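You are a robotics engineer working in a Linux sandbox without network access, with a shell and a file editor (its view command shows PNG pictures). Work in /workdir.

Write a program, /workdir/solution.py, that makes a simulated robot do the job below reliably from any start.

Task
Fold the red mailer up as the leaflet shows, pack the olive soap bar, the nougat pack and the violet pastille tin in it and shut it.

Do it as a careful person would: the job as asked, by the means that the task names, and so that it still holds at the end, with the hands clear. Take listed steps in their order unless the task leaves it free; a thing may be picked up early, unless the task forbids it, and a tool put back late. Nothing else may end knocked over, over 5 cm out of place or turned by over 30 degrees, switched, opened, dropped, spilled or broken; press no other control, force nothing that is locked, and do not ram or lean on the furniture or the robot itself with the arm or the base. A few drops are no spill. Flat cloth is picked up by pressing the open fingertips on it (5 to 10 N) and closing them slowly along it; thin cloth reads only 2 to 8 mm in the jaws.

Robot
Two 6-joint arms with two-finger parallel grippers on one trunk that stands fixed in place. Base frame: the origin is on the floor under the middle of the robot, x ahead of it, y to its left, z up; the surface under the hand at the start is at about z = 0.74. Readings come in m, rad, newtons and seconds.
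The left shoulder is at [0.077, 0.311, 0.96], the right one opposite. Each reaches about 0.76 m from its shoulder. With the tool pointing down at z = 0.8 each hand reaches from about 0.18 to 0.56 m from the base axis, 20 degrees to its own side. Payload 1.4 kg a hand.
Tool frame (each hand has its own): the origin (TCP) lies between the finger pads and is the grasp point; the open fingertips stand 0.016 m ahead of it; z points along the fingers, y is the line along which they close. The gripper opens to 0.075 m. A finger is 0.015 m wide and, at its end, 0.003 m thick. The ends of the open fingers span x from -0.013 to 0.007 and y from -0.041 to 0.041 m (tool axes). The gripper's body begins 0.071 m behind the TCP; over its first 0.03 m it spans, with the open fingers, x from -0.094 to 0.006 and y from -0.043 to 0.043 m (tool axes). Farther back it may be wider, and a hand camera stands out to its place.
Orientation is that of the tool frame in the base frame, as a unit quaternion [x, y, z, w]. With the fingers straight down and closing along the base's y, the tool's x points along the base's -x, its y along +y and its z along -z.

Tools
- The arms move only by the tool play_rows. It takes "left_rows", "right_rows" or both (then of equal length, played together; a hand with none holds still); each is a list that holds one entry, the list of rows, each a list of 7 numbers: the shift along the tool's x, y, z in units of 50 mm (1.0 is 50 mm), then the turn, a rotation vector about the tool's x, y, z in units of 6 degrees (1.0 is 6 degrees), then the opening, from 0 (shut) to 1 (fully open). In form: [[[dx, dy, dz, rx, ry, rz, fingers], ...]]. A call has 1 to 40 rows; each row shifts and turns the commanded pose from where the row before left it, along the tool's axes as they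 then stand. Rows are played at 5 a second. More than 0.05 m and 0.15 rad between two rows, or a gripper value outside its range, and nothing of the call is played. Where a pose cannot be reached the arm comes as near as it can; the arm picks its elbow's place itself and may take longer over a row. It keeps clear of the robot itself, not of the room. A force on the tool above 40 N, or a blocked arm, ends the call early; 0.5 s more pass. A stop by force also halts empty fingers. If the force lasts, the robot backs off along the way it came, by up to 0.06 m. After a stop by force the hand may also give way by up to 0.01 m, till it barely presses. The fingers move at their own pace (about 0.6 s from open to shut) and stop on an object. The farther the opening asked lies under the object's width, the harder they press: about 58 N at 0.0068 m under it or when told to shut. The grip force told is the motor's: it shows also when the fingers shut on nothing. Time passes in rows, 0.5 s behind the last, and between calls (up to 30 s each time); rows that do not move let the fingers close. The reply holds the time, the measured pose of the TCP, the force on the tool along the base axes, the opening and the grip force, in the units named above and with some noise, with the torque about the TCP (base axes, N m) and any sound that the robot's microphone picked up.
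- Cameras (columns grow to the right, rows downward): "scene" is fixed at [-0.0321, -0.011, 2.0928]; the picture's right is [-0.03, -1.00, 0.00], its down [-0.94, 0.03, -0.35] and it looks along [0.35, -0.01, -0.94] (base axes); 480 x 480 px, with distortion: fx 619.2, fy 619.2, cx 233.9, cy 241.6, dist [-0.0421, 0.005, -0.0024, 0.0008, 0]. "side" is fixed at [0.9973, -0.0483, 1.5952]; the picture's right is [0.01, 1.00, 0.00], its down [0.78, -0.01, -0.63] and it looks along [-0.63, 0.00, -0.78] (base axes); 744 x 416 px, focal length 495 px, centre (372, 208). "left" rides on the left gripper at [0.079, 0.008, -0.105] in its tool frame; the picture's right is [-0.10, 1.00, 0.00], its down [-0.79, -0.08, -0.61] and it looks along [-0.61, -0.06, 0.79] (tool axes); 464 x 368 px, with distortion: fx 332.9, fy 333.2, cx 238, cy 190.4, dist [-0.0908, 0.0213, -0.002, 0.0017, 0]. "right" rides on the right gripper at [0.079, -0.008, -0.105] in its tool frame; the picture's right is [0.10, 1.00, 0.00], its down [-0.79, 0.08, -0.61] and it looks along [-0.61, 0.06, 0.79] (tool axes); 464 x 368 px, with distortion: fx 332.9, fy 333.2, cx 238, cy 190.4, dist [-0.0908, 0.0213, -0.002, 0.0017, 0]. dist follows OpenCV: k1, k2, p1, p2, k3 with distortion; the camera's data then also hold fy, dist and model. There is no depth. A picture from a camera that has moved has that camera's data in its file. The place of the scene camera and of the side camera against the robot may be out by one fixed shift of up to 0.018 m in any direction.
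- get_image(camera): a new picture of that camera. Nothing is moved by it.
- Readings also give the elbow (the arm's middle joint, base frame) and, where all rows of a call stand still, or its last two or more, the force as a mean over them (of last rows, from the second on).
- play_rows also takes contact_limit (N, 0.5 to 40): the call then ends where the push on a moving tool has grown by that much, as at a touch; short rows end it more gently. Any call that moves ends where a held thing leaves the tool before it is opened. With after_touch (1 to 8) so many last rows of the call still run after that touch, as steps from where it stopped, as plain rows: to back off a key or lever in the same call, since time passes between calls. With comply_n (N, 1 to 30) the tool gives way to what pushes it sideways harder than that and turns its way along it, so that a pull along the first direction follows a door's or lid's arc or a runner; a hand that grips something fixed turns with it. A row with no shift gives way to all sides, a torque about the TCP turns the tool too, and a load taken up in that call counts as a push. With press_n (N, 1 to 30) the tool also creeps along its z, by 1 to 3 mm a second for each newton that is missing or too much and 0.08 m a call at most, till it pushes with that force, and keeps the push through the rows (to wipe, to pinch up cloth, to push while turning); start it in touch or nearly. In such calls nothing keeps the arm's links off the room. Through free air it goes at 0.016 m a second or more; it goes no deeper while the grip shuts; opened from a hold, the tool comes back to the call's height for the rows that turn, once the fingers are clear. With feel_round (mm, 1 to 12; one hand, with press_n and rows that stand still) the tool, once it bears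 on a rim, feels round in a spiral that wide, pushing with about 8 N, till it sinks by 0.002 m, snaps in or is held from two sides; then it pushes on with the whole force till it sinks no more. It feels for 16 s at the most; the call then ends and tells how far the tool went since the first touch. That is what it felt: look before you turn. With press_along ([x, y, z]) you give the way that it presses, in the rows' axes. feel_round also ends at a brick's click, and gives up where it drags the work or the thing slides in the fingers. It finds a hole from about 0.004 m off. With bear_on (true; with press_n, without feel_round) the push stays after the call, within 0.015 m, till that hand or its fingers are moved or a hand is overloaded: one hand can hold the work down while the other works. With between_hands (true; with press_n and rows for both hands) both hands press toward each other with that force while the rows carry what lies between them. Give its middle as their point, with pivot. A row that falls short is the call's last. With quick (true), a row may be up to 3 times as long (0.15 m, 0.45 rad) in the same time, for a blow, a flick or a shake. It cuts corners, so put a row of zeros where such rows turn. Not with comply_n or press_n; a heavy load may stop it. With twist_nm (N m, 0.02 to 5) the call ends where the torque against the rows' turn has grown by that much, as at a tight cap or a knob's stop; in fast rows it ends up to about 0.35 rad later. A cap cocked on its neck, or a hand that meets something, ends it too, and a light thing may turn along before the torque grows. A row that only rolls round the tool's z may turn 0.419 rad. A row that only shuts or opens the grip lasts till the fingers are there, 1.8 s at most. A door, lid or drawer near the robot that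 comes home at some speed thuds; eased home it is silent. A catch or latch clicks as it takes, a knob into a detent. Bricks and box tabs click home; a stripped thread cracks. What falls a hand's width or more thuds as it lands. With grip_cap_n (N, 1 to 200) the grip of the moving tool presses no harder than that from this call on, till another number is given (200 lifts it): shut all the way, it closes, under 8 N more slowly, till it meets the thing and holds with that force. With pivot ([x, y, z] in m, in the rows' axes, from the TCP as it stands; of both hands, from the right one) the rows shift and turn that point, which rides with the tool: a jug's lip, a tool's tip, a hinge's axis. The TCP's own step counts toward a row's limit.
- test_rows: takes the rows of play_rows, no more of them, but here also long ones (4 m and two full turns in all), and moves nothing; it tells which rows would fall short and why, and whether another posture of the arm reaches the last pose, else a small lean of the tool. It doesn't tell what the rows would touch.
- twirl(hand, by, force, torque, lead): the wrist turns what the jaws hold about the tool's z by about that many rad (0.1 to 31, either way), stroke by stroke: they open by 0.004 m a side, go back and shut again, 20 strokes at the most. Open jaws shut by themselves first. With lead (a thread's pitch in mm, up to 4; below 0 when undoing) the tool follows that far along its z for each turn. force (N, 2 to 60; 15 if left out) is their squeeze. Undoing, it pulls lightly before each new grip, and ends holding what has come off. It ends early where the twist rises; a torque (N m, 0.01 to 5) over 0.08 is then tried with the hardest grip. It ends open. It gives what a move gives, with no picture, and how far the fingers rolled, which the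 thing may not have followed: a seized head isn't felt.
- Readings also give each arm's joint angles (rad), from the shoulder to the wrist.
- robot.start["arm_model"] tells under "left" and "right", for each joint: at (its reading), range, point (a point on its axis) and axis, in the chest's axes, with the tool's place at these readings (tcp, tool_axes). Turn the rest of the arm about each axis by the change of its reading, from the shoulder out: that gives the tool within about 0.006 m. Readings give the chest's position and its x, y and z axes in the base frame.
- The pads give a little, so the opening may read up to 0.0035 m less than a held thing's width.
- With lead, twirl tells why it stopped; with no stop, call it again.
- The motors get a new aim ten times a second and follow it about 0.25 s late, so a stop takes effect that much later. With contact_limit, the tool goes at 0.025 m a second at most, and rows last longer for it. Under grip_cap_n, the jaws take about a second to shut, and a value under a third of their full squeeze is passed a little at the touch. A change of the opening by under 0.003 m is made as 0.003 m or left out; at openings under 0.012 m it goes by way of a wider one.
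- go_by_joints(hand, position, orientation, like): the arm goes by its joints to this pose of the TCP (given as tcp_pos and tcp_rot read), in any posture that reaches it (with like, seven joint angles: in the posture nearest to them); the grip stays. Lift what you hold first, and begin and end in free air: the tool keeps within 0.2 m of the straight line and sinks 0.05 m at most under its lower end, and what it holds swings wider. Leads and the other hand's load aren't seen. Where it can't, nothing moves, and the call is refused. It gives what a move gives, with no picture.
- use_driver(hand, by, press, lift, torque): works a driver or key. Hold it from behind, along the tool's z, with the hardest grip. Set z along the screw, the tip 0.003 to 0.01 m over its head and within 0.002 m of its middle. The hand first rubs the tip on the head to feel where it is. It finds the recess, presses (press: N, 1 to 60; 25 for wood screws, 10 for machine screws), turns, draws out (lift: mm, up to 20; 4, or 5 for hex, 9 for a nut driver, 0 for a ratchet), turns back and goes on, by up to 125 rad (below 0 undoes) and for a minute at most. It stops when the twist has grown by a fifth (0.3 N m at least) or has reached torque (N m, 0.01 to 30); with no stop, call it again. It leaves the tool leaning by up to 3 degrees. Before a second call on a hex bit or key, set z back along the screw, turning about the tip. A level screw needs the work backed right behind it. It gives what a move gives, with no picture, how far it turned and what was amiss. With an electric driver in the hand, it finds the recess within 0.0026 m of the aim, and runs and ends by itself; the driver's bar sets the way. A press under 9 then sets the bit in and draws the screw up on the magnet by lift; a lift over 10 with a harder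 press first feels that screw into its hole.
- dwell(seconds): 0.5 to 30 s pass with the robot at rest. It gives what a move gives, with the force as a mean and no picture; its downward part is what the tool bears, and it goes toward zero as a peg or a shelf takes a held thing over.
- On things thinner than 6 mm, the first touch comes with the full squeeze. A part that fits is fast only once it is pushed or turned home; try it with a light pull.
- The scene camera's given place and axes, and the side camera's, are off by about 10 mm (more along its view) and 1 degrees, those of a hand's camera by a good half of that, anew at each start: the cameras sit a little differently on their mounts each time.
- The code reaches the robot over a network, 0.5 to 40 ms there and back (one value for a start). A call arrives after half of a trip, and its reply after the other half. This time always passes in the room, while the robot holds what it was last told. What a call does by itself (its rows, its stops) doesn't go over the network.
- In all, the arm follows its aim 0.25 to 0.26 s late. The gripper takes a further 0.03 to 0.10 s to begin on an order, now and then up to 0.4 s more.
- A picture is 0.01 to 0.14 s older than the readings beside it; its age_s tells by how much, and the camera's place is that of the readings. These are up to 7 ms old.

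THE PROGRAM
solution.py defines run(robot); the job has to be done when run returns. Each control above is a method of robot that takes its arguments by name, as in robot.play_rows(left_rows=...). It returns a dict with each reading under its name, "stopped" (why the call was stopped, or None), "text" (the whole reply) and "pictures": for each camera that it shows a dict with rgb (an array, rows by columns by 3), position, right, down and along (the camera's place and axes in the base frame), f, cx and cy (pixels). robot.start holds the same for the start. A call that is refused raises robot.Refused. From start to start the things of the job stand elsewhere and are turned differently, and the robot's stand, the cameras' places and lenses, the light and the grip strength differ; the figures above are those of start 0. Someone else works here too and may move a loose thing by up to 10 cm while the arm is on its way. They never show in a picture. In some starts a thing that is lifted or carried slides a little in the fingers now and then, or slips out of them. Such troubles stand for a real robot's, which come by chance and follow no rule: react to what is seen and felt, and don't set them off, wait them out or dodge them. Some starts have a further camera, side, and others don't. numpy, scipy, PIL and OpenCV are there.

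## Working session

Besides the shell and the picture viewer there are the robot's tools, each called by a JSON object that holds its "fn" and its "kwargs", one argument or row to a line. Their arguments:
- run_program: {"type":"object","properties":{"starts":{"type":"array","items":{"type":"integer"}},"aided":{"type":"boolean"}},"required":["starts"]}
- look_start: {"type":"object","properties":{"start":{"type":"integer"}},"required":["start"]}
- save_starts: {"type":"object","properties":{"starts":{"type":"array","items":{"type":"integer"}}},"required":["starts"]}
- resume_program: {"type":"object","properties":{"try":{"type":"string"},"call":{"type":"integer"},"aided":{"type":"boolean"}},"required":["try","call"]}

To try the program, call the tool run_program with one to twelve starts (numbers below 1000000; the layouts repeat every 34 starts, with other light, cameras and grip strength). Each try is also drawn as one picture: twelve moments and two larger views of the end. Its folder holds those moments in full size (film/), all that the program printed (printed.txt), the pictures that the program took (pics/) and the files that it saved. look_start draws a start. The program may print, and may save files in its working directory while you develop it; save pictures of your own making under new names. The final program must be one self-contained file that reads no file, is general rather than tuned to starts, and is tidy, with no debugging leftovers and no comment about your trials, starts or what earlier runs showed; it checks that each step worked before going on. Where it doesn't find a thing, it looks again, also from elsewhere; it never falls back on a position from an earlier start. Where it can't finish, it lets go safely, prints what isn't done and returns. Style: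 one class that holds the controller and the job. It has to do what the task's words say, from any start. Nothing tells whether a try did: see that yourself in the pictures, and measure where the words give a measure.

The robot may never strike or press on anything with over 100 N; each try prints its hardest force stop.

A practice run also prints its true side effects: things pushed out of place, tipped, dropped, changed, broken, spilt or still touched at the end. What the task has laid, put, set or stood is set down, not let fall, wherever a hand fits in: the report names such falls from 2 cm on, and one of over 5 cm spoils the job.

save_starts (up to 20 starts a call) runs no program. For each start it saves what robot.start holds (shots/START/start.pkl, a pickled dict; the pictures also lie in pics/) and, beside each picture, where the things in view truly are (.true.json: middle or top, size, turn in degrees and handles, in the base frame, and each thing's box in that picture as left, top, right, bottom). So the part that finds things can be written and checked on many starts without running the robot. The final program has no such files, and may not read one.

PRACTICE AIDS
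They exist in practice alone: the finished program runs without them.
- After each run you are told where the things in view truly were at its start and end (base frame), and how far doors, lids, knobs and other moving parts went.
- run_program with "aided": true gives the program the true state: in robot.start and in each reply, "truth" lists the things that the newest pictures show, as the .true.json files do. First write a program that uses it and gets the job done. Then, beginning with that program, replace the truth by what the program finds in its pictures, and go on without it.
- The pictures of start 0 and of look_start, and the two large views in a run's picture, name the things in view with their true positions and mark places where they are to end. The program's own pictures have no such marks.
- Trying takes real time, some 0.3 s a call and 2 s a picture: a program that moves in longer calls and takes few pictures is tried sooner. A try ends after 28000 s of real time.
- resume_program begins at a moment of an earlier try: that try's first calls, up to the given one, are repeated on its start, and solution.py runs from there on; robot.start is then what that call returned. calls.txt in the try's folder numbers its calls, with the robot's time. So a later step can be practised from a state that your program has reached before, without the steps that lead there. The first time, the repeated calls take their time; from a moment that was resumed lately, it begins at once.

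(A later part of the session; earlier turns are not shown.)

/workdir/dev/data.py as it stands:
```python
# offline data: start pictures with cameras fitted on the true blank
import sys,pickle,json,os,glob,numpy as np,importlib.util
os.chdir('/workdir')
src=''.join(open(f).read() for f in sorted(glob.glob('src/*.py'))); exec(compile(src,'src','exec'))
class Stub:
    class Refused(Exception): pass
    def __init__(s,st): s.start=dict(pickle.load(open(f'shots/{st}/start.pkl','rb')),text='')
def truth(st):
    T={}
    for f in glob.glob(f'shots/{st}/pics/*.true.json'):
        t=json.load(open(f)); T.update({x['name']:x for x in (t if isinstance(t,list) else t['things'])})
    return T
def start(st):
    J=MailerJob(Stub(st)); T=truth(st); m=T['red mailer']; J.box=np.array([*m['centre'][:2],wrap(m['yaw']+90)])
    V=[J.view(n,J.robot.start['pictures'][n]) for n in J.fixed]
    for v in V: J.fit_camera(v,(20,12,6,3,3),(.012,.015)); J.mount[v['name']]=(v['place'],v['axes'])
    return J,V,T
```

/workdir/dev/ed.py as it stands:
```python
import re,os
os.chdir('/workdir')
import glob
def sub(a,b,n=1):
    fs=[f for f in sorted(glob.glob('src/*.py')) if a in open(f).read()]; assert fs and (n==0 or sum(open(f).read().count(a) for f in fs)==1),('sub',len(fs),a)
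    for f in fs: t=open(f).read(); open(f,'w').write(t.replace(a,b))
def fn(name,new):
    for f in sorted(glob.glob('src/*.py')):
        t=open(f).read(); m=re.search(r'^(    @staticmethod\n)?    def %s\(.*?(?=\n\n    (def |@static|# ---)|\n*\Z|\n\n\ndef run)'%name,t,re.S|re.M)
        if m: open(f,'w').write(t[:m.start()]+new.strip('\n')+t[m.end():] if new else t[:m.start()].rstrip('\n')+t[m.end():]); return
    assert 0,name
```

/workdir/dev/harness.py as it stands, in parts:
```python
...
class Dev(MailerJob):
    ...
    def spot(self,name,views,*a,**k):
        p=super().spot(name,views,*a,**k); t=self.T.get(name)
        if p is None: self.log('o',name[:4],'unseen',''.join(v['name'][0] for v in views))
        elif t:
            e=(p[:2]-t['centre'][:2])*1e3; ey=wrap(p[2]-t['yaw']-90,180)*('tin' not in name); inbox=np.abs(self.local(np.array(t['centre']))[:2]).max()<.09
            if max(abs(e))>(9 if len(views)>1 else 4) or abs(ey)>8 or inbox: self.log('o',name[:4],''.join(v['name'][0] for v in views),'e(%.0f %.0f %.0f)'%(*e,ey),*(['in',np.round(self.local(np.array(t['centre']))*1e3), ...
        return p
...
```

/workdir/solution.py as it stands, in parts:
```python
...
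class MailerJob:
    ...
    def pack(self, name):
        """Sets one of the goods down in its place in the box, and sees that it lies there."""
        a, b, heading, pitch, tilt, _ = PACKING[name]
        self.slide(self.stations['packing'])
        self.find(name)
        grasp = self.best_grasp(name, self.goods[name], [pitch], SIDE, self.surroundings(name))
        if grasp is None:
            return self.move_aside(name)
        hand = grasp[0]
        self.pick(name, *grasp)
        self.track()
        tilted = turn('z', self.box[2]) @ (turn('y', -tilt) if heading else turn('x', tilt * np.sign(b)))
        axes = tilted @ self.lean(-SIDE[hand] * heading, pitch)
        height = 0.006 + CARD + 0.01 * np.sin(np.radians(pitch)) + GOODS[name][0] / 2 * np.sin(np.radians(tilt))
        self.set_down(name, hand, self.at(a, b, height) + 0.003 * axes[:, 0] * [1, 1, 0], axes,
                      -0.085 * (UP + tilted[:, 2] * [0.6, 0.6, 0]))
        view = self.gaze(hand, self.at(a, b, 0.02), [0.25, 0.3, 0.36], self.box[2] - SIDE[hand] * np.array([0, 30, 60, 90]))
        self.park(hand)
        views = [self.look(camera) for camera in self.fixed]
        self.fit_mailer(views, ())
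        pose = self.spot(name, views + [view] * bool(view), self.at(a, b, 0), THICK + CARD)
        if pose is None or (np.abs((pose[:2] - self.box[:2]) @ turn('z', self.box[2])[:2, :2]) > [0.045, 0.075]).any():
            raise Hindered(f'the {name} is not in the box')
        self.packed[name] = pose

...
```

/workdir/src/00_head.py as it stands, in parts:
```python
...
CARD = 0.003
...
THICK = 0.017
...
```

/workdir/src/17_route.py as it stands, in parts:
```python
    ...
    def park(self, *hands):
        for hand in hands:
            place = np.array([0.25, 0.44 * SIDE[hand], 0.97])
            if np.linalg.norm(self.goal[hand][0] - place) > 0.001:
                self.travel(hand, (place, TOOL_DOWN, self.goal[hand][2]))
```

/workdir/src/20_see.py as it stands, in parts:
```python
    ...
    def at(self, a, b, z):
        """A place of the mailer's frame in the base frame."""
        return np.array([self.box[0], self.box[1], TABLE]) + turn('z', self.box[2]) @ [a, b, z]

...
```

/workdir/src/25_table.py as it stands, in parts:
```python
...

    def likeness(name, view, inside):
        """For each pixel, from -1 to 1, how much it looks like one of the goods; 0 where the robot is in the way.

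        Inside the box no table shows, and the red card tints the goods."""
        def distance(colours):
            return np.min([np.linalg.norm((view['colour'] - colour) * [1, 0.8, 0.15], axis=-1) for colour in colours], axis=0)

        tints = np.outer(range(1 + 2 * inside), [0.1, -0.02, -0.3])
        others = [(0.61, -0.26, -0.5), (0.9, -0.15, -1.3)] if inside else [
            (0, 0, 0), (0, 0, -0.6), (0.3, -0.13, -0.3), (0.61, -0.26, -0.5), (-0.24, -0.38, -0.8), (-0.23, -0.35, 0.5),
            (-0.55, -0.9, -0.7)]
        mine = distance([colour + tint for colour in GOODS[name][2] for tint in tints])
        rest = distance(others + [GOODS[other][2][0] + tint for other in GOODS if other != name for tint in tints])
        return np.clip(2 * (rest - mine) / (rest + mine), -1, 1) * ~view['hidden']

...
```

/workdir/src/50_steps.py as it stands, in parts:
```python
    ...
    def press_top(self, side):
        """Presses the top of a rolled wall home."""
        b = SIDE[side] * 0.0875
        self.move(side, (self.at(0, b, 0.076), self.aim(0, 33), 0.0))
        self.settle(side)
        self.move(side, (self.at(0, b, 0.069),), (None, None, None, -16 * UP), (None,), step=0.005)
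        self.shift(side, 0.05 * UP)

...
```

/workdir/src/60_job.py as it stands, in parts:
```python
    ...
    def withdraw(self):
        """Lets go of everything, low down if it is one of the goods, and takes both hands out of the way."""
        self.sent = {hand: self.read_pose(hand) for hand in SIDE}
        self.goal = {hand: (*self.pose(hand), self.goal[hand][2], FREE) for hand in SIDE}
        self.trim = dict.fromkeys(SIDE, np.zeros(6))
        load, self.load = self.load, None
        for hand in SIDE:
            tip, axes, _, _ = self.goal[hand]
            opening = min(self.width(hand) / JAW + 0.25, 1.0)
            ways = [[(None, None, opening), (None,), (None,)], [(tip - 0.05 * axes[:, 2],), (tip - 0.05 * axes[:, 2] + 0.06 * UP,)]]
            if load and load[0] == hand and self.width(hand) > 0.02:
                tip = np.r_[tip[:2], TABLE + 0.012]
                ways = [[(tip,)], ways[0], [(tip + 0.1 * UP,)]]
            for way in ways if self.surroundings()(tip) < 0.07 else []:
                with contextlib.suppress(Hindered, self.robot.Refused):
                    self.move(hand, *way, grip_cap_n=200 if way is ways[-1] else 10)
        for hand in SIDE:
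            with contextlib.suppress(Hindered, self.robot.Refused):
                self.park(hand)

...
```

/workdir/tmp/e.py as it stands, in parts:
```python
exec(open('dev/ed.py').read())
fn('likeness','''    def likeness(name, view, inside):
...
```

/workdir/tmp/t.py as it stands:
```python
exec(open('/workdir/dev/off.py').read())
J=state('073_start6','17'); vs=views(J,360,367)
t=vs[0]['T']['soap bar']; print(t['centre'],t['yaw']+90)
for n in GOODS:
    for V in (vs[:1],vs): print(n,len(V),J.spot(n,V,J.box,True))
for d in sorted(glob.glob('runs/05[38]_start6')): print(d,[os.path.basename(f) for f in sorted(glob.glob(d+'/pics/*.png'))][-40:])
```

```bash
cd /workdir && cat src/50_steps.py src/22_track.py
```

```text
    # ------------------------------------------------------------------ the walls

    def lift_front(self):
        """Tilts the floor up against the pinned back wall, which starts the back crease, and pinches the front wall."""
        edge, tilt = (-0.1172, 0.03), self.fold['back']
        self.pin('right', 'back', 0.097, 0.0, self.aim(90, 22, 40))
        if tilt < 15:
            first = self.get_under('left', 'floor', edge, 90)
        else:
            self.fold['floor'] = tilt
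            self.track('floor')
            first = (max(self.fold['floor'] - 8, 10), 0.018, 0, 0.45, 0, 38, 45)
            pose = self.stroke('floor', edge, 90, first)[0]
            self.travel('left', pose[:3], 0.04 * pose[1][:, 2])
        keys = [(22, 0.006, 2, 0.45, 0, 38, 42), (45, 0.018, 0, 0.45, 0, 38, 45), (92, 0.02, 0, 0.45, 0, 38, 28)]
        self.play({'left': self.stroke('floor', edge, 90, first, *(key for key in keys if key[0] > first[0]), lift=1.5),
                   'right': self.line('right', [(None, None, None, -16 * UP)])})
        self.catch_up('left', self.crease('floor', 92)[0][:, 2])
        self.wait(7)
        self.play({'left': self.stroke('floor', edge, 90, keys[-1], (64, 0.02, 0, 0.3, 0, 38, 26))})
        self.grip('left', 0.0)
        if self.width('left') < 0.001:
            raise Hindered('the front edge slid off the finger')
        self.fold.update(floor=64, back=64)
        self.shift('right', 0.02 * UP - 0.07 * self.goal['right'][1][:, 2])
        self.park('right')
        self.fold['back'] = 53
        self.play({'left': self.carry('left', 'front', (*self.box, 5, 59, 0), (*self.box, 0, 70, 3), (*self.box, 0, 90, 2))})

    def raise_front(self):
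        """Takes the mailer by its front wall, and bends that well over, since card springs back."""
        if self.fold['front'] < 25:
            self.lift_front()
        else:
            self.pinch('left', -1, -0.03, 38)
        box = self.stations['overbend']
        self.play({'left': self.carry('left', 'front', (*box, 0, 90, 1), (*box, 0, 100, 3), (*box, 0, 147, 4))})
        self.wait(8)
        self.play({'left': self.carry('left', 'front', (*box, 0, 86, 1), (*box[:2], -75, 0, 86, 1))})
        self.fold['back'] = 42
        self.let_go('left')
        self.park('left')
        self.track('front', 'back')

    def raise_back(self):
        """Pins the left side panel, and pushes the lid from behind till the back wall is bent well over."""
        self.slide(self.stations['back'])
        self.pin('left', 'left inner', 0.0, 0.196, self.aim(0, 15), 0.55)
        start = min(self.fold['back'] - 7, 80)
        keys = [(start, 0.208, -0.16, 10, 0, 62), (start, 0.208, -0.085, 10, 0, 62), (90, 0.208, -0.06, 10, 0, 58),
                (120, 0.18, -0.05, 10, 0, 48), (151, 0.135, -0.04, 10, 0, 35)]
        self.travel('right', self.shove('back', keys[0])[0])
        self.settle('right', 0.003)
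        self.play({'right': self.shove('back', *keys)})
        self.catch_up('right', self.crease('back', 151)[0][:, 2])
        self.wait(9)
        self.play({'right': self.shove('back', keys[4], keys[3], (86, 0.208, -0.07, 10, 0, 54),
                                       (80, 0.208, -0.19, 10, 0, 54))})
        self.fold['back'] = 85
        self.park('right')
        self.shift('left', 0.08 * UP)
        self.park('left')
        self.track('back')

    def fold_in(self, side, part):
        """Pushes an ear or a wing round from outside and well into the box, and keeps it there a while."""
        s, panel = SIDE[side], f'{side} {part}'
        a, end, yaws, force = {'back ear': (0.074, 146, (16, 36), 0), 'front ear': (-0.074, 140, (12, 17), 0),
                               'wing': (0.175, 156, (16, 38), 6)}[part]
        reach = 0.124 if part == 'wing' else 0.127
        keys = [(angle, a, s * b, s * yaw, 0, -62 * s) for angle, b, yaw in
                [(0, reach + 0.003, 0), (33, 0.13, 0), (90, reach, yaws[0]), (end, reach, yaws[1])]]
        path, across = self.shove(panel, *keys[:2]), self.crease(panel, 10)[0][:, 2]
        path = [(path[0][0] - gap * across, *path[0][1:]) for gap in (0.022, 0.017, 0.012, 0.008, 0.004)] + path
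        self.travel(side, path[0], 0.04 * path[0][1][:, 2])
        self.settle(side, 0.003)
        pushes = np.interp(np.arange(len(path)), [3, len(path) - 1], [0, force])
        self.play({side: [(*pose, push * across) for pose, push in zip(path, pushes)]})
        for more in (3, 6):
            if force and (self.goal[side][0] - self.pose(side)[0]) @ across > 0:
                self.move(side, (None, None, None, (force + more) * across))
        path = self.shove(panel, *keys[1:])
        self.play({side: [(*pose, force / 3 * self.crease(panel, angle)[0][:, 2])
                          for pose, angle in zip(path, np.linspace(33, end, len(path)))]})
        if not force:
            self.catch_up(side, self.crease(panel, end)[0][:, 2], 5)
        self.wait(8)
        if force:
            self.play({side: self.shove(panel, keys[3], (80, *keys[2][1:]))})
        self.fold[panel] = 85
        self.shift(side, -0.09 * self.goal[side][1][:, 2])

    def fold_ears(self, side):
        self.hold(OTHER[side], self.stations[f'{side} ears'], -0.02, 25, 8)
        for part in ('back ear', 'front ear'):
            if self.fold[f'{side} {part}'] < 65:
                self.fold_in(side, part)
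        self.let_go(OTHER[side])
        self.park(OTHER[side])
        self.inspect(side, f'{side} back ear', f'{side} front ear')

    def lift_side(self, side):
        """Gets under a flat side panel and lifts it upright once, so that it stays raised."""
        panel, edge = f'{side} outer', (0.008, SIDE[side] * 0.2238)
        under = self.get_under(side, panel, edge, 0)
        upright = (92, 0.018, 0, 0.45, 0, 33, 15)
        self.play({side: self.stroke(panel, edge, 0, under, (25, 0.006, 2, 0.45, 0, 35, 40),
                                     (50, 0.016, 0, 0.45, 0, 34, 38), upright, lift=1.5)})
        self.wait(4)
        self.play({side: self.stroke(panel, edge, 0, upright, (50, 0.016, 0, 0.45, 0, 33, 40),
                                     (50, -0.02, 0, 0.45, 0, 33, 40))})
        self.fold[panel] = 49
        self.track(panel)
        if self.fold[panel] < 25:
            raise Hindered(f'the {side} side panel slid off the finger')

    def nudge_back(self, side):
        """Sets the back wall quite upright, so that its ear doesn't stand in the way of the side wall's top."""
        s = SIDE[side]
        keys = [(angle, 0.185, 0.11 * s, -10 * s, 0, -62 * s) for angle in (self.fold['back'] - 9, 96, 74)]
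        path = self.shove('back', *keys)
        self.travel(side, path[0], 0.04 * path[0][1][:, 2])
        self.play({side: path})
        self.fold['back'] = 85
        self.shift(side, -0.06 * path[0][1][:, 2])

    def clasp(self, side, lean, depth, gap=None):
        """The pose of shut jaws round a rolled side wall, leaning into the box, with the tips so far below its top."""
        s, tilt = SIDE[side], np.radians(lean)
        axes = self.aim(0, 33, s * lean)
        gap = gap or 0.0097 * np.cos(tilt) + depth * np.sin(tilt)
        return self.at(0.01, s * (0.0948 + depth * np.sin(tilt)), 0.0645 - depth) - gap / 2 * s * axes[:, 1], axes, 0.0, FREE

    def stand_side(self, side):
        """Poses in which a hand stands a raised side panel upright and rolls its inner half over the ears."""
        s, panel, start = SIDE[side], f'{side} outer', self.fold[f'{side} outer'] - 14
        keys = [(0, 0.034, 0, 20, 2), (30, 0.034, 0.5, 20, 3.5), (60, 0.034, 0.76, 18, 3), (90, 0.036, 0.7, 10, 3),
                (120, 0.042, 0.68, -4, 3), (150, 0.05, 0.58, -14, 2)]
        if self.fold[f'{side} top'] + self.fold[f'{side} inner'] < 45:
            return self.shove(panel, (start, 0, 0.2 * s, 0, 33, -52 * s), (60, 0, 0.197 * s, 0, 33, -42 * s),
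                              (90, 0, 0.197 * s, 0, 33, -20 * s)) + self.roll_over(side, *keys)
        path = []
        for angle, roll in self.between([(np.clip(start, 25, 70), 42), (75, 34), (94, 20)], [4, 4]):
            frame, origin = self.crease(panel, angle)
            axes = self.aim(0, 33, -s * roll)
            path.append((origin + frame @ [0, s * 0.136, -CARD / 2] - s * 0.95 * JAW / 2 * axes[:, 1], axes, 0.95, FREE))
        return path + self.roll_over(side, (105, 0.044, 0.8, 8, 1), *keys[-2:])

    def roll_side(self, side):
        """Rolls a side panel up and over the ears, and works its tabs into the floor's slots."""
        panels = [f'{side} {part}' for part in ('outer', 'top', 'inner')]
        self.hold(OTHER[side], self.stations[f'{side} wall'])
        if self.fold[panels[0]] < 15:
            self.lift_side(side)
        if not any(self.latched.values()):
            self.nudge_back(side)
        path = self.stand_side(side)
        self.travel(side, path[0], 0.04 * path[0][1][:, 2])
        self.play({side: path})
        self.fold.update(dict.fromkeys(panels, 90))
        self.move(side, (*self.clasp(side, 14, 0.034, 0.04)[:2], 0.58), step=0.008)
        self.seat_tabs(side)
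        self.let_go(OTHER[side])
        self.park(OTHER[side])
        self.track(*panels, hand=side)
        if self.fold[panels[0]] > 80:
            self.press_top(side)
        self.park(side)
        self.track(*panels)

    def seat_tabs(self, side):
        """Squeezes the rolled wall, so that its tabs come over their slots, and rocks the jaws to work them in."""
        self.seating = side
        self.play({side: [self.clasp(side, 14, 0.036, 0.03)] * 3}, grip_cap_n=45)
        self.move(side, self.clasp(side, 14, 0.038))
        for _ in range(3):
            self.grip(side, (self.width(side) + 0.005) / JAW)
            self.move(side, (*self.clasp(side, 2, 0.036)[:2], 0.013 / JAW, FREE), step=0.003)
            self.grip(side, 0.0)
            self.move(side, (*self.clasp(side, 14, 0.036)[:3], -7 * UP), step=0.003)
            if self.latched[side]:
                break
        self.grip(side, (self.width(side) + 0.005) / JAW)
        self.move(side, (None, None, 0.6, FREE), (None,), grip_cap_n=200)
        self.let_go(side, 0.8)

    def press_top(self, side):
        """Presses the top of a rolled wall home."""
        b = SIDE[side] * 0.0875
        self.move(side, (self.at(0, b, 0.076), self.aim(0, 33), 0.0))
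        self.settle(side)
        self.move(side, (self.at(0, b, 0.069),), (None, None, None, -16 * UP), (None,), step=0.005)
        self.shift(side, 0.05 * UP)

    # ------------------------------------------------------------------ the lid

    def fold_wing(self, side):
        self.hold(OTHER[side], self.stations[f'{side} wing'])
        self.fold_in(side, 'wing')
        self.let_go(OTHER[side])
        self.park(OTHER[side], side)
        self.track(f'{side} wing', 'lid')

    def on_flap(self, hand, *keys):
        """Poses in which the pad of the upper finger bears on the tuck flap from outside.

        Each key gives: the flap's angle, how far the lid gives way, the tool's angle from upright, the tips'
        distance from the crease, the gap of the jaws, and the pushes down and toward the back."""
        s, back, path = SIDE[hand], turn('z', self.box[2])[:, 0], []
        for flap, lid, lean, reach, gap, down, push in self.between(keys, [5, 5, 5, 0.008, 0.008, 2, 2]):
            frame, origin = self.frames(fold={**self.fold, 'flap': flap, 'lid': self.fold['lid'] + lid})['flap']
            axes = self.aim(-90 * s, 36, s * lean)
            clear = (0.058 - reach) * np.sin(np.radians(max(lean - flap - lid, 0)))
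            path.append((origin + frame @ [0.2216 + reach, 0.015 * s, -0.002] + s * (clear - gap / 2) * axes[:, 1],
                         axes, gap / JAW, push * back - down * UP))
        return path

    def fold_flap(self, hand):
        """Pinches the tuck flap and breaks its crease, then presses its end down till it is bent well over."""
        self.slide(self.stations['lid'])
        start = self.fold['flap']
        if start < 30:
            path = []
            for flap, back, down in self.between([(start, 0, 0), (start, 0, 7), (start + 20, 2.5, 7), (50, 1.5, 6),
                                                  (78, 0.5, 4), (42, 0, 0)], [5, 1, 3.5]):
                frame, origin = self.crease('flap', flap)
                path.append((origin + frame @ [0.2336, 0.015 * SIDE[hand], 0],
                             frame @ turn('y', 90) @ self.lean(-90 * SIDE[hand], 36), 0.0,
                             back * turn('z', self.box[2])[:, 0] - down * UP))
            self.come_to(hand, (path[0][0] - 0.07 * path[0][1][:, 2], path[0][1], 0.5), FREE, 0.004)
            self.move(hand, path[0][:2])
            self.settle(hand, 0.002)
            self.grip(hand, 0.0)
            if self.width(hand) < 0.001:
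                raise Hindered('the tuck flap is not in the jaws')
            self.play({hand: path[:-8]})
            self.wait(3)
            self.play({hand: path[-8:] + self.on_flap(hand, *[(36, 0, 42, 0.012, 0.014, 0, 0)] * 3,
                                                      (36, 0, 42, 0.052, 0.014, 0, 0))})
            start = 42
        else:
            pose = self.on_flap(hand, (start - 8, 0, min(start, 70), 0.052, 0.025, 0, 0))[0]
            self.travel(hand, pose, 0.03 * pose[1][:, 2])
            self.settle(hand, 0.002)
        keys = [(start - 6, 0, min(start, 70), 0.052, 0.014, 0, 0), (start - 2, 1, min(start + 20, 76), 0.052, 0.02, 1.5, 0.5),
                (max(start, 66), 3, 76, 0.053, 0.02, 4, 0.5), (90, 5, 72, 0.052, 0.02, 4, 0.5),
                (110, 3, 68, 0.048, 0.02, 3.5, 1), (132, 1, 66, 0.046, 0.02, 3, 1.5)]
        self.play({hand: self.on_flap(hand, *keys)})
        self.wait(8)
        self.play({hand: self.on_flap(hand, keys[-1], (100, 1, 66, 0.046, 0.02, 0, 0), (64, 0, 66, 0.048, 0.02, 0, 0),
                                      (64, 0, 66, 0.085, 0.02, 0, 0))})
        self.fold['flap'] = 78
        self.park(hand)
        self.track('flap', 'lid')

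    def astride(self, hand, *keys):
        """Poses in which the jaws stand astride the corner between lid and tuck flap.

        Each key gives: the angles of lid and flap, the tool's angle from upright, the front finger's distance from the
        flap's crease, and the pushes toward the lid's crease and round it."""
        s, path = SIDE[hand], []
        for lid, flap, lean, reach, down, push in self.between(keys, [4, 5, 5, 0.005, 2, 2]):
            frames = self.frames(fold={**self.fold, 'lid': lid, 'flap': flap})
            axes, (frame, origin) = self.aim(-90 * s, 36, s * lean), frames['lid']
            front = frames['flap'][1] + frames['flap'][0] @ [0.2216 + reach, 0.012 * s, -0.002]
            gap = ((front - origin) @ frame[:, 2] + 0.002) / -(s * axes[:, 1] @ frame[:, 2])
            gap = min(gap + 0.0006 * max(115 - flap, 0), 0.056)
            path.append((front + gap / 2 * s * axes[:, 1], axes, gap / JAW, frame @ [-down, 0, push]))
        return path

    def shut_lid(self, hand):
        """Keeps the tuck flap bent between the jaws while they lower the lid, lets it go inside and presses the lid home."""
        s, lid = SIDE[hand], self.fold['lid']
        keys = [(lid + 2, self.fold['flap'], 2, 0.046, 0, 0), (lid + 5, 95, 2, 0.046, 2.5, 0), (lid + 3, 112, 2, 0.042, 2.5, 0),
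                (lid + 2, 124, 2, 0.036, 2.5, 0), (lid + 6, 124, 2, 0.036, 3, 2.5), (max(lid + 10, 20), 123, 5, 0.036, 2.5, 3.5),
                (40, 122, 15, 0.035, 2, 3.5), (56, 121, 27, 0.034, 2, 3.5), (70, 120, 35, 0.032, 1.5, 3.5)]
        tip, axes, opening, _ = self.astride(hand, keys[0])[0]
        self.come_to(hand, (tip + 0.012 * UP, axes, opening), -0.01 * UP, 0.002)
        self.play({hand: self.line(hand, [(tip,)], 0.008) + self.astride(hand, *keys)})
        self.catch_up(hand, self.crease('lid', 70)[0][:, 2], 7)
        path, push = [], np.linalg.norm(self.goal[hand][3])
        for lid, gap, lean, push in self.between([(70, 0.037, 35, push), (74, 0.045, 14, push), (78, 0.065, 5, push),
                                                  (90, 0.07, 0, 9)], [4, 0.008, 5, 2]):
            axes, (frame, origin) = self.aim(-90 * s, 36, s * lean), self.crease('lid', lid)
            path.append((origin + frame @ [0.1896, 0.012 * s, -CARD / 2] - gap / 2 * s * axes[:, 1], axes, gap / JAW,
                         push * frame[:, 2]))
        self.play({hand: path})
        self.wait(10)
        self.fold.update(lid=90, flap=90)
        self.shift(hand, 0.06 * UP)
        self.park(hand)
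        self.wait(5)
        self.track('lid', 'flap')

    # ------------------------------------------------------------------ following the mailer

    def locked_creases(self):
        """The creases that the walls whose tabs have clicked home keep square."""
        parts = ('outer', 'top', 'inner', 'front ear', 'back ear')
        return {f'{side} {part}': 90.0 for side in SIDE if self.latched[side] for part in parts}

    def overlap(self, views, box, fold):
        """The area (m^2, all views together) that is red inside the model's silhouette, less the area that isn't."""
        frames = self.frames(box, fold)
        return sum(float(cv2.sumElems(view['evidence'] * self.silhouette(view, frames))[0]) for view in views)

    def scan_creases(self, views, panels, expected):
        """Tries each of these creases at all angles; where the views can't tell, it stays as expected.

        Where the floor is tilted, the back wall lies flat."""
        for panel in panels:
            most = 90 if panel in ('floor', 'front', 'back') or 'outer' in panel else 145
            angles = np.r_[expected[panel], self.fold[panel], np.arange(0 if panel == 'floor' else -10, most + 1, 5.0)]
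            folds = [{**self.fold, panel: angle, **({'back': angle} if panel == 'floor' and angle else {})} for angle in angles]
            self.fold = max(folds, key=lambda fold: self.overlap(views, self.box, fold)
                            - 1.2e-4 * min(abs(fold[panel] - expected[panel]) / 30, 1))

    def scan_table(self, views):
        """Looks for the mailer, folded as it is thought to be, all round where it is thought to be."""
        view, half = views[0], 70
        centre = self.project(view, self.at(0, 0, 0.03))
        per_metre = np.array([self.project(view, self.at(0, 0, 0.03) + step) - centre for step in np.eye(3)[:2] / 100]) * 100
        padded = cv2.copyMakeBorder(view['evidence'], half, half, half, half, cv2.BORDER_CONSTANT, value=0)
        boxes = [self.box]
        for heading in self.box[2] + np.arange(-48, 49, 6):
            shape = self.silhouette(view, self.frames([*self.box[:2], heading])).astype('f')
            pixel = cv2.minMaxLoc(cv2.matchTemplate(padded, shape, cv2.TM_CCORR))[3]
            boxes.append(np.r_[self.box[:2] + np.linalg.solve(per_metre.T, np.array(pixel) - half), heading])
        self.box = max(boxes, key=lambda box: self.overlap(views, box, self.fold) + 3e-4 * (box is boxes[0]))

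    def fit_edges(self, views, doubtful):
        """Fits the mailer's pose and all its creases to the edges of the red, each as freely as it is in doubt."""
        panels = [panel for panel in PANELS if panel != 'floor' and panel not in self.locked_creases()]
        most = [90 if panel in ('front', 'back') or 'outer' in panel else 180 for panel in panels]
        start = np.r_[self.box, [self.fold[panel] for panel in panels]]
        slack = np.r_[0.006, 0.006, 3, [8 if panel in doubtful else 3 if abs(self.fold[panel]) > 15 else 1 for panel in panels]]

        def frames(state):
            return self.frames(state[:3], {**self.fold, **dict(zip(panels, np.minimum(state[3:], most)))})

        def errors(state):
            placed = frames(state)
            return np.concatenate([self.robust(self.misfit(view, placed, found) / noise) / 2
                                   for view, found, noise in matches] + [(state - start) / slack])

        state = start
        for reach in (7, 4, 2.5):
            matches = [(view, self.edges(view, frames(state), reach * view['zoom']), reach * view['zoom'] / 4)
                       for view in views]
            state = least_squares(errors, state, x_scale=slack, max_nfev=8).x
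        self.box = np.r_[state[:2], wrap(state[2])]
        self.fold.update(zip(panels, np.minimum(state[3:], most)))

    def fit_mailer(self, views, doubtful):
        """Fits the model to the views, once from where it is thought to be and once from a search all round."""
        for view in views:
            pixel = np.linalg.norm(self.at(0, 0, 0.03) - view['place']) / view['f']
            zoom = max(1, 0.0015 / pixel)
            closed = cv2.morphologyEx((view['red'] | view['hidden']).astype('u1'), cv2.MORPH_CLOSE,
                                      np.ones((2 * int(1.5 * zoom) + 3,) * 2, 'u1'))
            outside = ~binary_fill_holes(closed)
            evidence = view['red'] - (0.5 + 0.5 * view['ground']) * outside
            view.update(zoom=zoom, evidence=(evidence * pixel ** 2).astype('f'), ground=~(view['red'] | view['hidden']))
        locked = self.locked_creases()
        box, expected, fits = self.box, {**self.fold, **locked}, []
        doubtful = [panel for panel in doubtful if panel not in locked]
        for moved in (False, True):
            self.box, self.fold = box, dict(expected)
            if moved:
                self.scan_table(views)
            self.scan_creases(views, doubtful, expected)
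            self.scan_table(views)
            self.scan_creases(views, doubtful, expected)
            self.fit_edges(views, doubtful)
            fits.append((self.overlap(views, self.box, self.fold) - 1e-4 * moved, self.box, self.fold))
            if not doubtful:
                break
        _, self.box, self.fold = max(fits, key=lambda fit: fit[0])

    def track(self, *doubtful, hand=None):
        """Looks where the mailer is and how it is folded; the creases named may be far from what was expected."""
        self.fit_mailer([self.look(name) for name in self.fixed + [hand] * bool(hand)], doubtful)

    def inspect(self, hand, *doubtful):
        """As track, with a close look by one hand at its own side of the mailer; that hand then stands clear."""
        view = self.gaze(hand, self.at(0, 0.1 * SIDE[hand], 0.03), [0.26], self.box[2] - SIDE[hand] * np.array([90, 70, 50, 30]))
        self.park(hand)
        self.fit_mailer([self.look(name) for name in self.fixed] + [view] * bool(view), doubtful)
```

```bash
cd /workdir && python3 - <<'EOF'
exec(open('dev/ed.py').read())
sub("    def likeness(name, view, inside):","    @staticmethod\n    def likeness(name, view, inside):")
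sub("self.spot(name, views + [view] * bool(view), self.at(a, b, 0), THICK + CARD)","self.spot(name, views + [view] * bool(view), self.box, inside=True)")
sub("""            self.press_top(side)
        self.park(side)""","""            self.press_top(side)
        self.seating = None
        self.park(side)""")
sub("""        load, self.load = self.load, None
""","""        load, self.load, self.seating = self.load, None, None
""")
EOF
python3 tmp/t.py 2>&1 | cut -c1-1500; cat dev/harness.py; cat dev/mk.py; cat dev/off.py
```

```text
[0.385, 0.036, 0.751] -9.0
soap bar 1 [3.83823051e-01 3.88699899e-02 1.70583278e+02]
soap bar 3 [3.84095889e-01 3.81381192e-02 1.71033716e+02]
pastille tin 1 None
pastille tin 3 None
nougat pack 1 None
nougat pack 3 None
runs/053_start6 ['370_side.png', '372_side.png', '374_side.png', '376_side.png', '378_side.png', '380_side.png', '382_side.png', '384_side.png', '389_side.png', '393_side.png', '394_scene.png', '401_side.png', '403_side.png', '405_side.png', '408_side.png', '409_scene.png', '422_side.png', '427_side.png', '428_scene.png', '442_side.png', '447_side.png', '448_scene.png', '464_side.png', '469_side.png', '470_scene.png']
runs/058_start6 ['462_scene.png', '477_side.png', '482_side.png', '483_scene.png', '496_side.png', '501_side.png', '502_scene.png', '507_side.png', '508_scene.png', '512_side.png', '514_side.png', '516_side.png', '520_side.png', '525_side.png', '526_scene.png', '534_side.png', '536_side.png', '538_side.png', '542_side.png', '547_side.png', '548_scene.png', '551_side.png', '555_side.png', '557_side.png', '559_side.png', '564_side.png', '565_side.png', '566_scene.png', '570_side.png', '572_side.png', '576_side.png', '578_side.png', '580_side.png', '582_side.png', '584_side.png', '586_side.png', '588_side.png', '591_side.png',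 '595_side.png', '596_scene.png']


# ======================= dev harness =======================
import pickle, time, os, traceback, builtins
def f3(a): return '['+' '.join('%.4g'%(round(float(x),4)) for x in np.ravel(a))+']'
ABBR={'front wall':'front','back wall':'back','tuck flap':'flap','lid':'lid','olive soap bar':'soap bar','violet pastille tin':'pastille tin'}
for _s in SIDE:
    for _a,_b in (('front ear','front ear'),('back ear','back ear'),('outer wall','outer'),('wall top','top'),('inner wall','inner'),('lid wing','wing')): ABBR[_s+' '+_a]=_s+' '+_b
SHORT={n:(''.join(w[0] for w in n.split()).upper() if ' ' in n else n) for n in PANELS}
class Abort(Exception): pass
class Counting:
    def __init__(s,robot,job,n0): s.r=robot; s.n=n0; s.start=robot.start; s.job=job
    def __getattr__(s,k):
        f=getattr(s.r,k)
        if k=='Refused': return f
        def g(**kw):
            s.n+=1; return f(**kw)
        return g
class Dev(MailerJob):
    until=None; max_mishaps=3; spy=()
    def __init__(self,robot,state=None):
        global print
        self.logf=open('log.txt','w'); self.T={}; self.age={}; self.states={}; self.views=[]; self.fits=[]; self.shown={}; self.nstep=0; self.mishaps=0
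        super().__init__(Counting(robot,self,0))
        if state: self.__dict__.update(state['d']); self.robot.n=state['n']; self.mishaps=0; self.nstep-=1
        self.take(robot.start); print=lambda *a:(builtins.print(*a),self.log('!!',*[str(x)[:170] for x in a]))
    def log(self,*a):
        self.logf.write('#%d '%self.robot.n+' '.join(f3(x) if isinstance(x,(np.ndarray,list)) else '%.4g'%x if isinstance(x,float) else str(x) for x in a)+'\n'); self.logf.flush()
    def take(self,r):
        open('texts.txt','a').write('#%d %s\n%s\n'%(self.robot.n,[k for k in r if not k.startswith(('left','right'))],r.get('text','')[:1500]))
        super().take(r)
        if r.get('pictures'):
            for t in r.get('truth') or []:
                n=t['name'].replace('red mailer ',''); n=ABBR.get(n,n); self.T[n]=t; self.age[n]=self.robot.n
        if r.get('heard'): self.log('~ SOUND',r['heard'])
        if r.get('stopped') or 'out of reach' in r.get('text',''): self.log('~ STOP',(r.get('stopped') or '')[:110],re.findall(r'(\w+) hand out of reach.*?\((row.*?)\)',r['text']).__str__())
        if 'left_tcp_pos' in r and hasattr(self,'goal'):
            for h in SIDE:
                open('trace.txt','a').write('#%d %s at %s err %s F %s cmdF %s w %.1f\n'%(self.robot.n,h[0],f3(np.round(self.local(self.pose(h)[0])*1000)),f3(np.round(turn('z',-self.box[2])@(self.pose(h)[0]-self._goal(h)[0])*1000)),f3(np.round(turn('z',-self.box[2])@self.force(h))),f3(np.round(turn('z',-self.box[2])@self._goal(h)[3])),self.width(h)*1000)) if self.pose(h)[0][2]<.96 or abs(self.pose(h)[0][1])<.4 else 0
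        return r
    def _goal(self,h): return getattr(self,'_ends',{}).get(h,self.goal[h])
    def play(self,paths,*a,**k):
        self._ends={h:(*p[-1],FREE)[:4] for h,p in paths.items()}
        try: super().play(paths,*a,**k)
        finally: self._ends={}
    def command(self,hand,tip,axes,force):
        j,m=self.motor_joints(hand,tip,axes)
        if m<0 and self.robot.n!=getattr(self,'_un',0): self._un=self.robot.n; self.log('~ UNREACH',hand,tip,m,j)
        return super().command(hand,tip,axes,force)
    def look(self,name):
        v=super().look(name); v['n']=self.robot.n
        self.views.append(dict(n=self.robot.n,name=name,pic={k:v[k] for k in v if k not in('light','red_green','red','ground','colour','hidden')},T=dict(self.T),age=dict(self.age))); return v
    def true_box(self):
        m=self.T['red mailer']; return np.array([*m['centre'][:2],wrap(m['yaw']+90)])
    def fit_mailer(self,views,doubtful,*a,**k):
        before=(self.box.copy(),dict(self.fold)); r=super().fit_mailer(views,doubtful,*a,**k); n0=min(v['n'] for v in views)
        self.fits.append(dict(views=[v['n'] for v in views],doubtful=doubtful,before=before,after=(self.box.copy(),dict(self.fold)),T=dict(self.T),age=dict(self.age)))
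        out=[]
        if 'red mailer' in self.T:
            e=self.box-self.true_box(); d=self.box-before[0]; m=self.T['red mailer']
            out.append('e(%.0f %.0f %.0f)'%(e[0]*1e3,e[1]*1e3,wrap(e[2]))*int(max(abs(e[0]+.002),abs(e[1]))>.0025 or abs(wrap(e[2]))>1.5)+' tilt%g'%m['tilt']*int(m['tilt']>1))
            for k in PANELS:
                t=self.T.get(k,{}).get('now'); fresh=self.age.get(k,0)>=n0
                if t is None or k=='floor': continue
                if fresh and (abs(t-self.shown.get(k,0))>3.5 or abs(t-self.fold[k])>9): out.append('%s=%.0f'%(SHORT[k],t)+('/%.0f'%self.fold[k])*int(abs(t-self.fold[k])>3.5)); self.shown[k]=t
                elif not fresh and k in doubtful and len(doubtful)<6: out.append('%s=?/%.0f'%(SHORT[k],self.fold[k]))
        else: d=self.box-before[0]; out+=['%s/%.0f'%(SHORT[k],self.fold[k]) for k in doubtful if abs(self.fold[k])>5]
        self.log('= B(%.0f %.0f %.0f)'%(self.box[0]*1e3,self.box[1]*1e3,wrap(self.box[2])),'d(%.0f %.0f %.0f)'%(d[0]*1e3,d[1]*1e3,wrap(d[2]))*int(max(abs(d[:2]))>.005 or abs(wrap(d[2]))>3),*filter(None,out)); return r
    def spot(self,name,views,*a,**k):
        p=super().spot(name,views,*a,**k); t=self.T.get(name)
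        if p is None: self.log('o',name[:4],'unseen',''.join(v['name'][0] for v in views))
        elif t:
            e=(p[:2]-t['centre'][:2])*1e3; ey=wrap(p[2]-t['yaw']-90,180)*('tin' not in name); inbox=np.abs(self.local(np.array(t['centre']))[:2]).max()<.09
            if max(abs(e))>(9 if len(views)>1 else 4) or abs(ey)>8 or inbox: self.log('o',name[:4],''.join(v['name'][0] for v in views),'e(%.0f %.0f %.0f)'%(*e,ey),*(['in',np.round(self.local(np.array(t['centre']))*1e3),'%.0f'%wrap(t['yaw']+90-self.box[2],180),'t%g'%t['tilt']]*int(inbox)))
        return p
    def mark(self,tag):
        self.states[tag]=pickle.loads(pickle.dumps(dict(n=self.robot.n,d={k:v for k,v in self.__dict__.items() if k not in('robot','logf','states','views','fits','reading','rim','until','max_mishaps','spy')})))
        pickle.dump(self.states,open('states.pkl','wb'))
    def next_step(self):
        s=super().next_step(); self.nstep+=1; self.mark(str(self.nstep)); self.save()
        what=s and (s[1] and (self.make_room(s[1]) or s) or s)[0]; self.log('>',self.nstep,(what or 'END').replace('the ',''))
        if self.until and what and re.search(self.until,what): raise Abort('until')
        return s
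    def recover(self):
        self.mishaps+=1
        for c in self.fixed: self.look(c)
        if self.mishaps>self.max_mishaps: raise Abort('mishaps')
        super().recover()
    def save(self): pickle.dump(self.views,open('views.pkl','wb')); pickle.dump(self.fits,open('fits.pkl','wb'))
    def local(self,p): return turn('z',-self.box[2])@(p-self.at(0,0,0))
    def st(self,tag,h):
        p,R=self.pose(h); self.log(tag,h[0],'at',np.round(self.local(p)*1000,1),'err',np.round(turn('z',-self.box[2])@(p-self.goal[h][0])*1000,1),'F',np.round(turn('z',-self.box[2])@self.force(h),0),'w',self.width(h)*1000)
    def see(self,tag='',*cams):
        n=self.robot.n
        for c in cams or ('side',): self.look(c)
        m=self.T.get('red mailer')
        if m: self.log('  see',tag,'M',np.round(self.local(np.array(m['centre']))*1e3),'%.0f'%wrap(m['yaw']+90-self.box[2]),'t%g'%m['tilt'],*['%s=%.0f'%(SHORT[k],t['now']) for k,t in self.T.items() if k in SHORT and self.age[k]>n and abs(t['now']-self.shown.get(k,0))>2 and self.shown.update({k:t['now']}) is None])
def run(robot):
    J=Dev(robot,STATE); t0=time.time()
    try: experiment(J)
    except Abort as e: J.log('ABORT',e)
    except Exception: J.log(traceback.format_exc()[-700:])
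    J.log('clock',J.reading.get('clock'),'real %.0f cpu %.0f'%(time.time()-t0,time.process_time())); J.save()
#!/usr/bin/env python3
# mk.py EXP[:UNTIL] [RUN TAG]  -> solution.py = src + harness + dev/EXP.py, with the state marked TAG in RUN embedded
import sys,glob,pickle,base64,os
os.chdir('/workdir')
src=''.join(open(f).read() for f in sorted(glob.glob('src/*.py')))
if sys.argv[1]!='final':
    st='None'; exp,_,until=sys.argv[1].partition(':')
    if len(sys.argv)>2:
        run=sorted(glob.glob('runs/*'+sys.argv[2]))[-1]; s=pickle.load(open(run+'/states.pkl','rb'))[sys.argv[3]]
        st='pickle.loads(__import__("base64").b64decode(%r))'%base64.b64encode(pickle.dumps(s)); print('resume',os.path.basename(run),'call',s['n'])
    src=src[:src.index('def run(robot)')]+open('dev/harness.py').read()+'STATE='+st+'\nUNTIL=%r\n'%(until or None)+open('dev/'+exp+'.py').read()
open('solution.py','w').write(src); compile(src,'solution.py','exec')
# offline job in the state that a run saved: J=state('070_start18','26')
exec(open('/workdir/dev/data.py').read())
def state(run,tag):
    d=sorted(glob.glob('runs/*'+run))[-1]; s=pickle.load(open(d+'/states.pkl','rb'))[tag]
    J=MailerJob(Stub(int(run.split('start')[1])%34)); J.__dict__.update(s['d']); J.dir=d; return J
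def views(J,lo,hi):
    out=[]
    for v in pickle.load(open(J.dir+'/views.pkl','rb')):
        if lo<=v['n']<=hi:
            p=v['pic']; rj,w=J.read_joints,J.width; J.read_joints=lambda h:p['joints'][h]; J.width=lambda h:p['width'][h]
            out.append(dict(J.view(v['name'],p),n=v['n'],T=v['T'])); del J.read_joints,J.width
    return out
```

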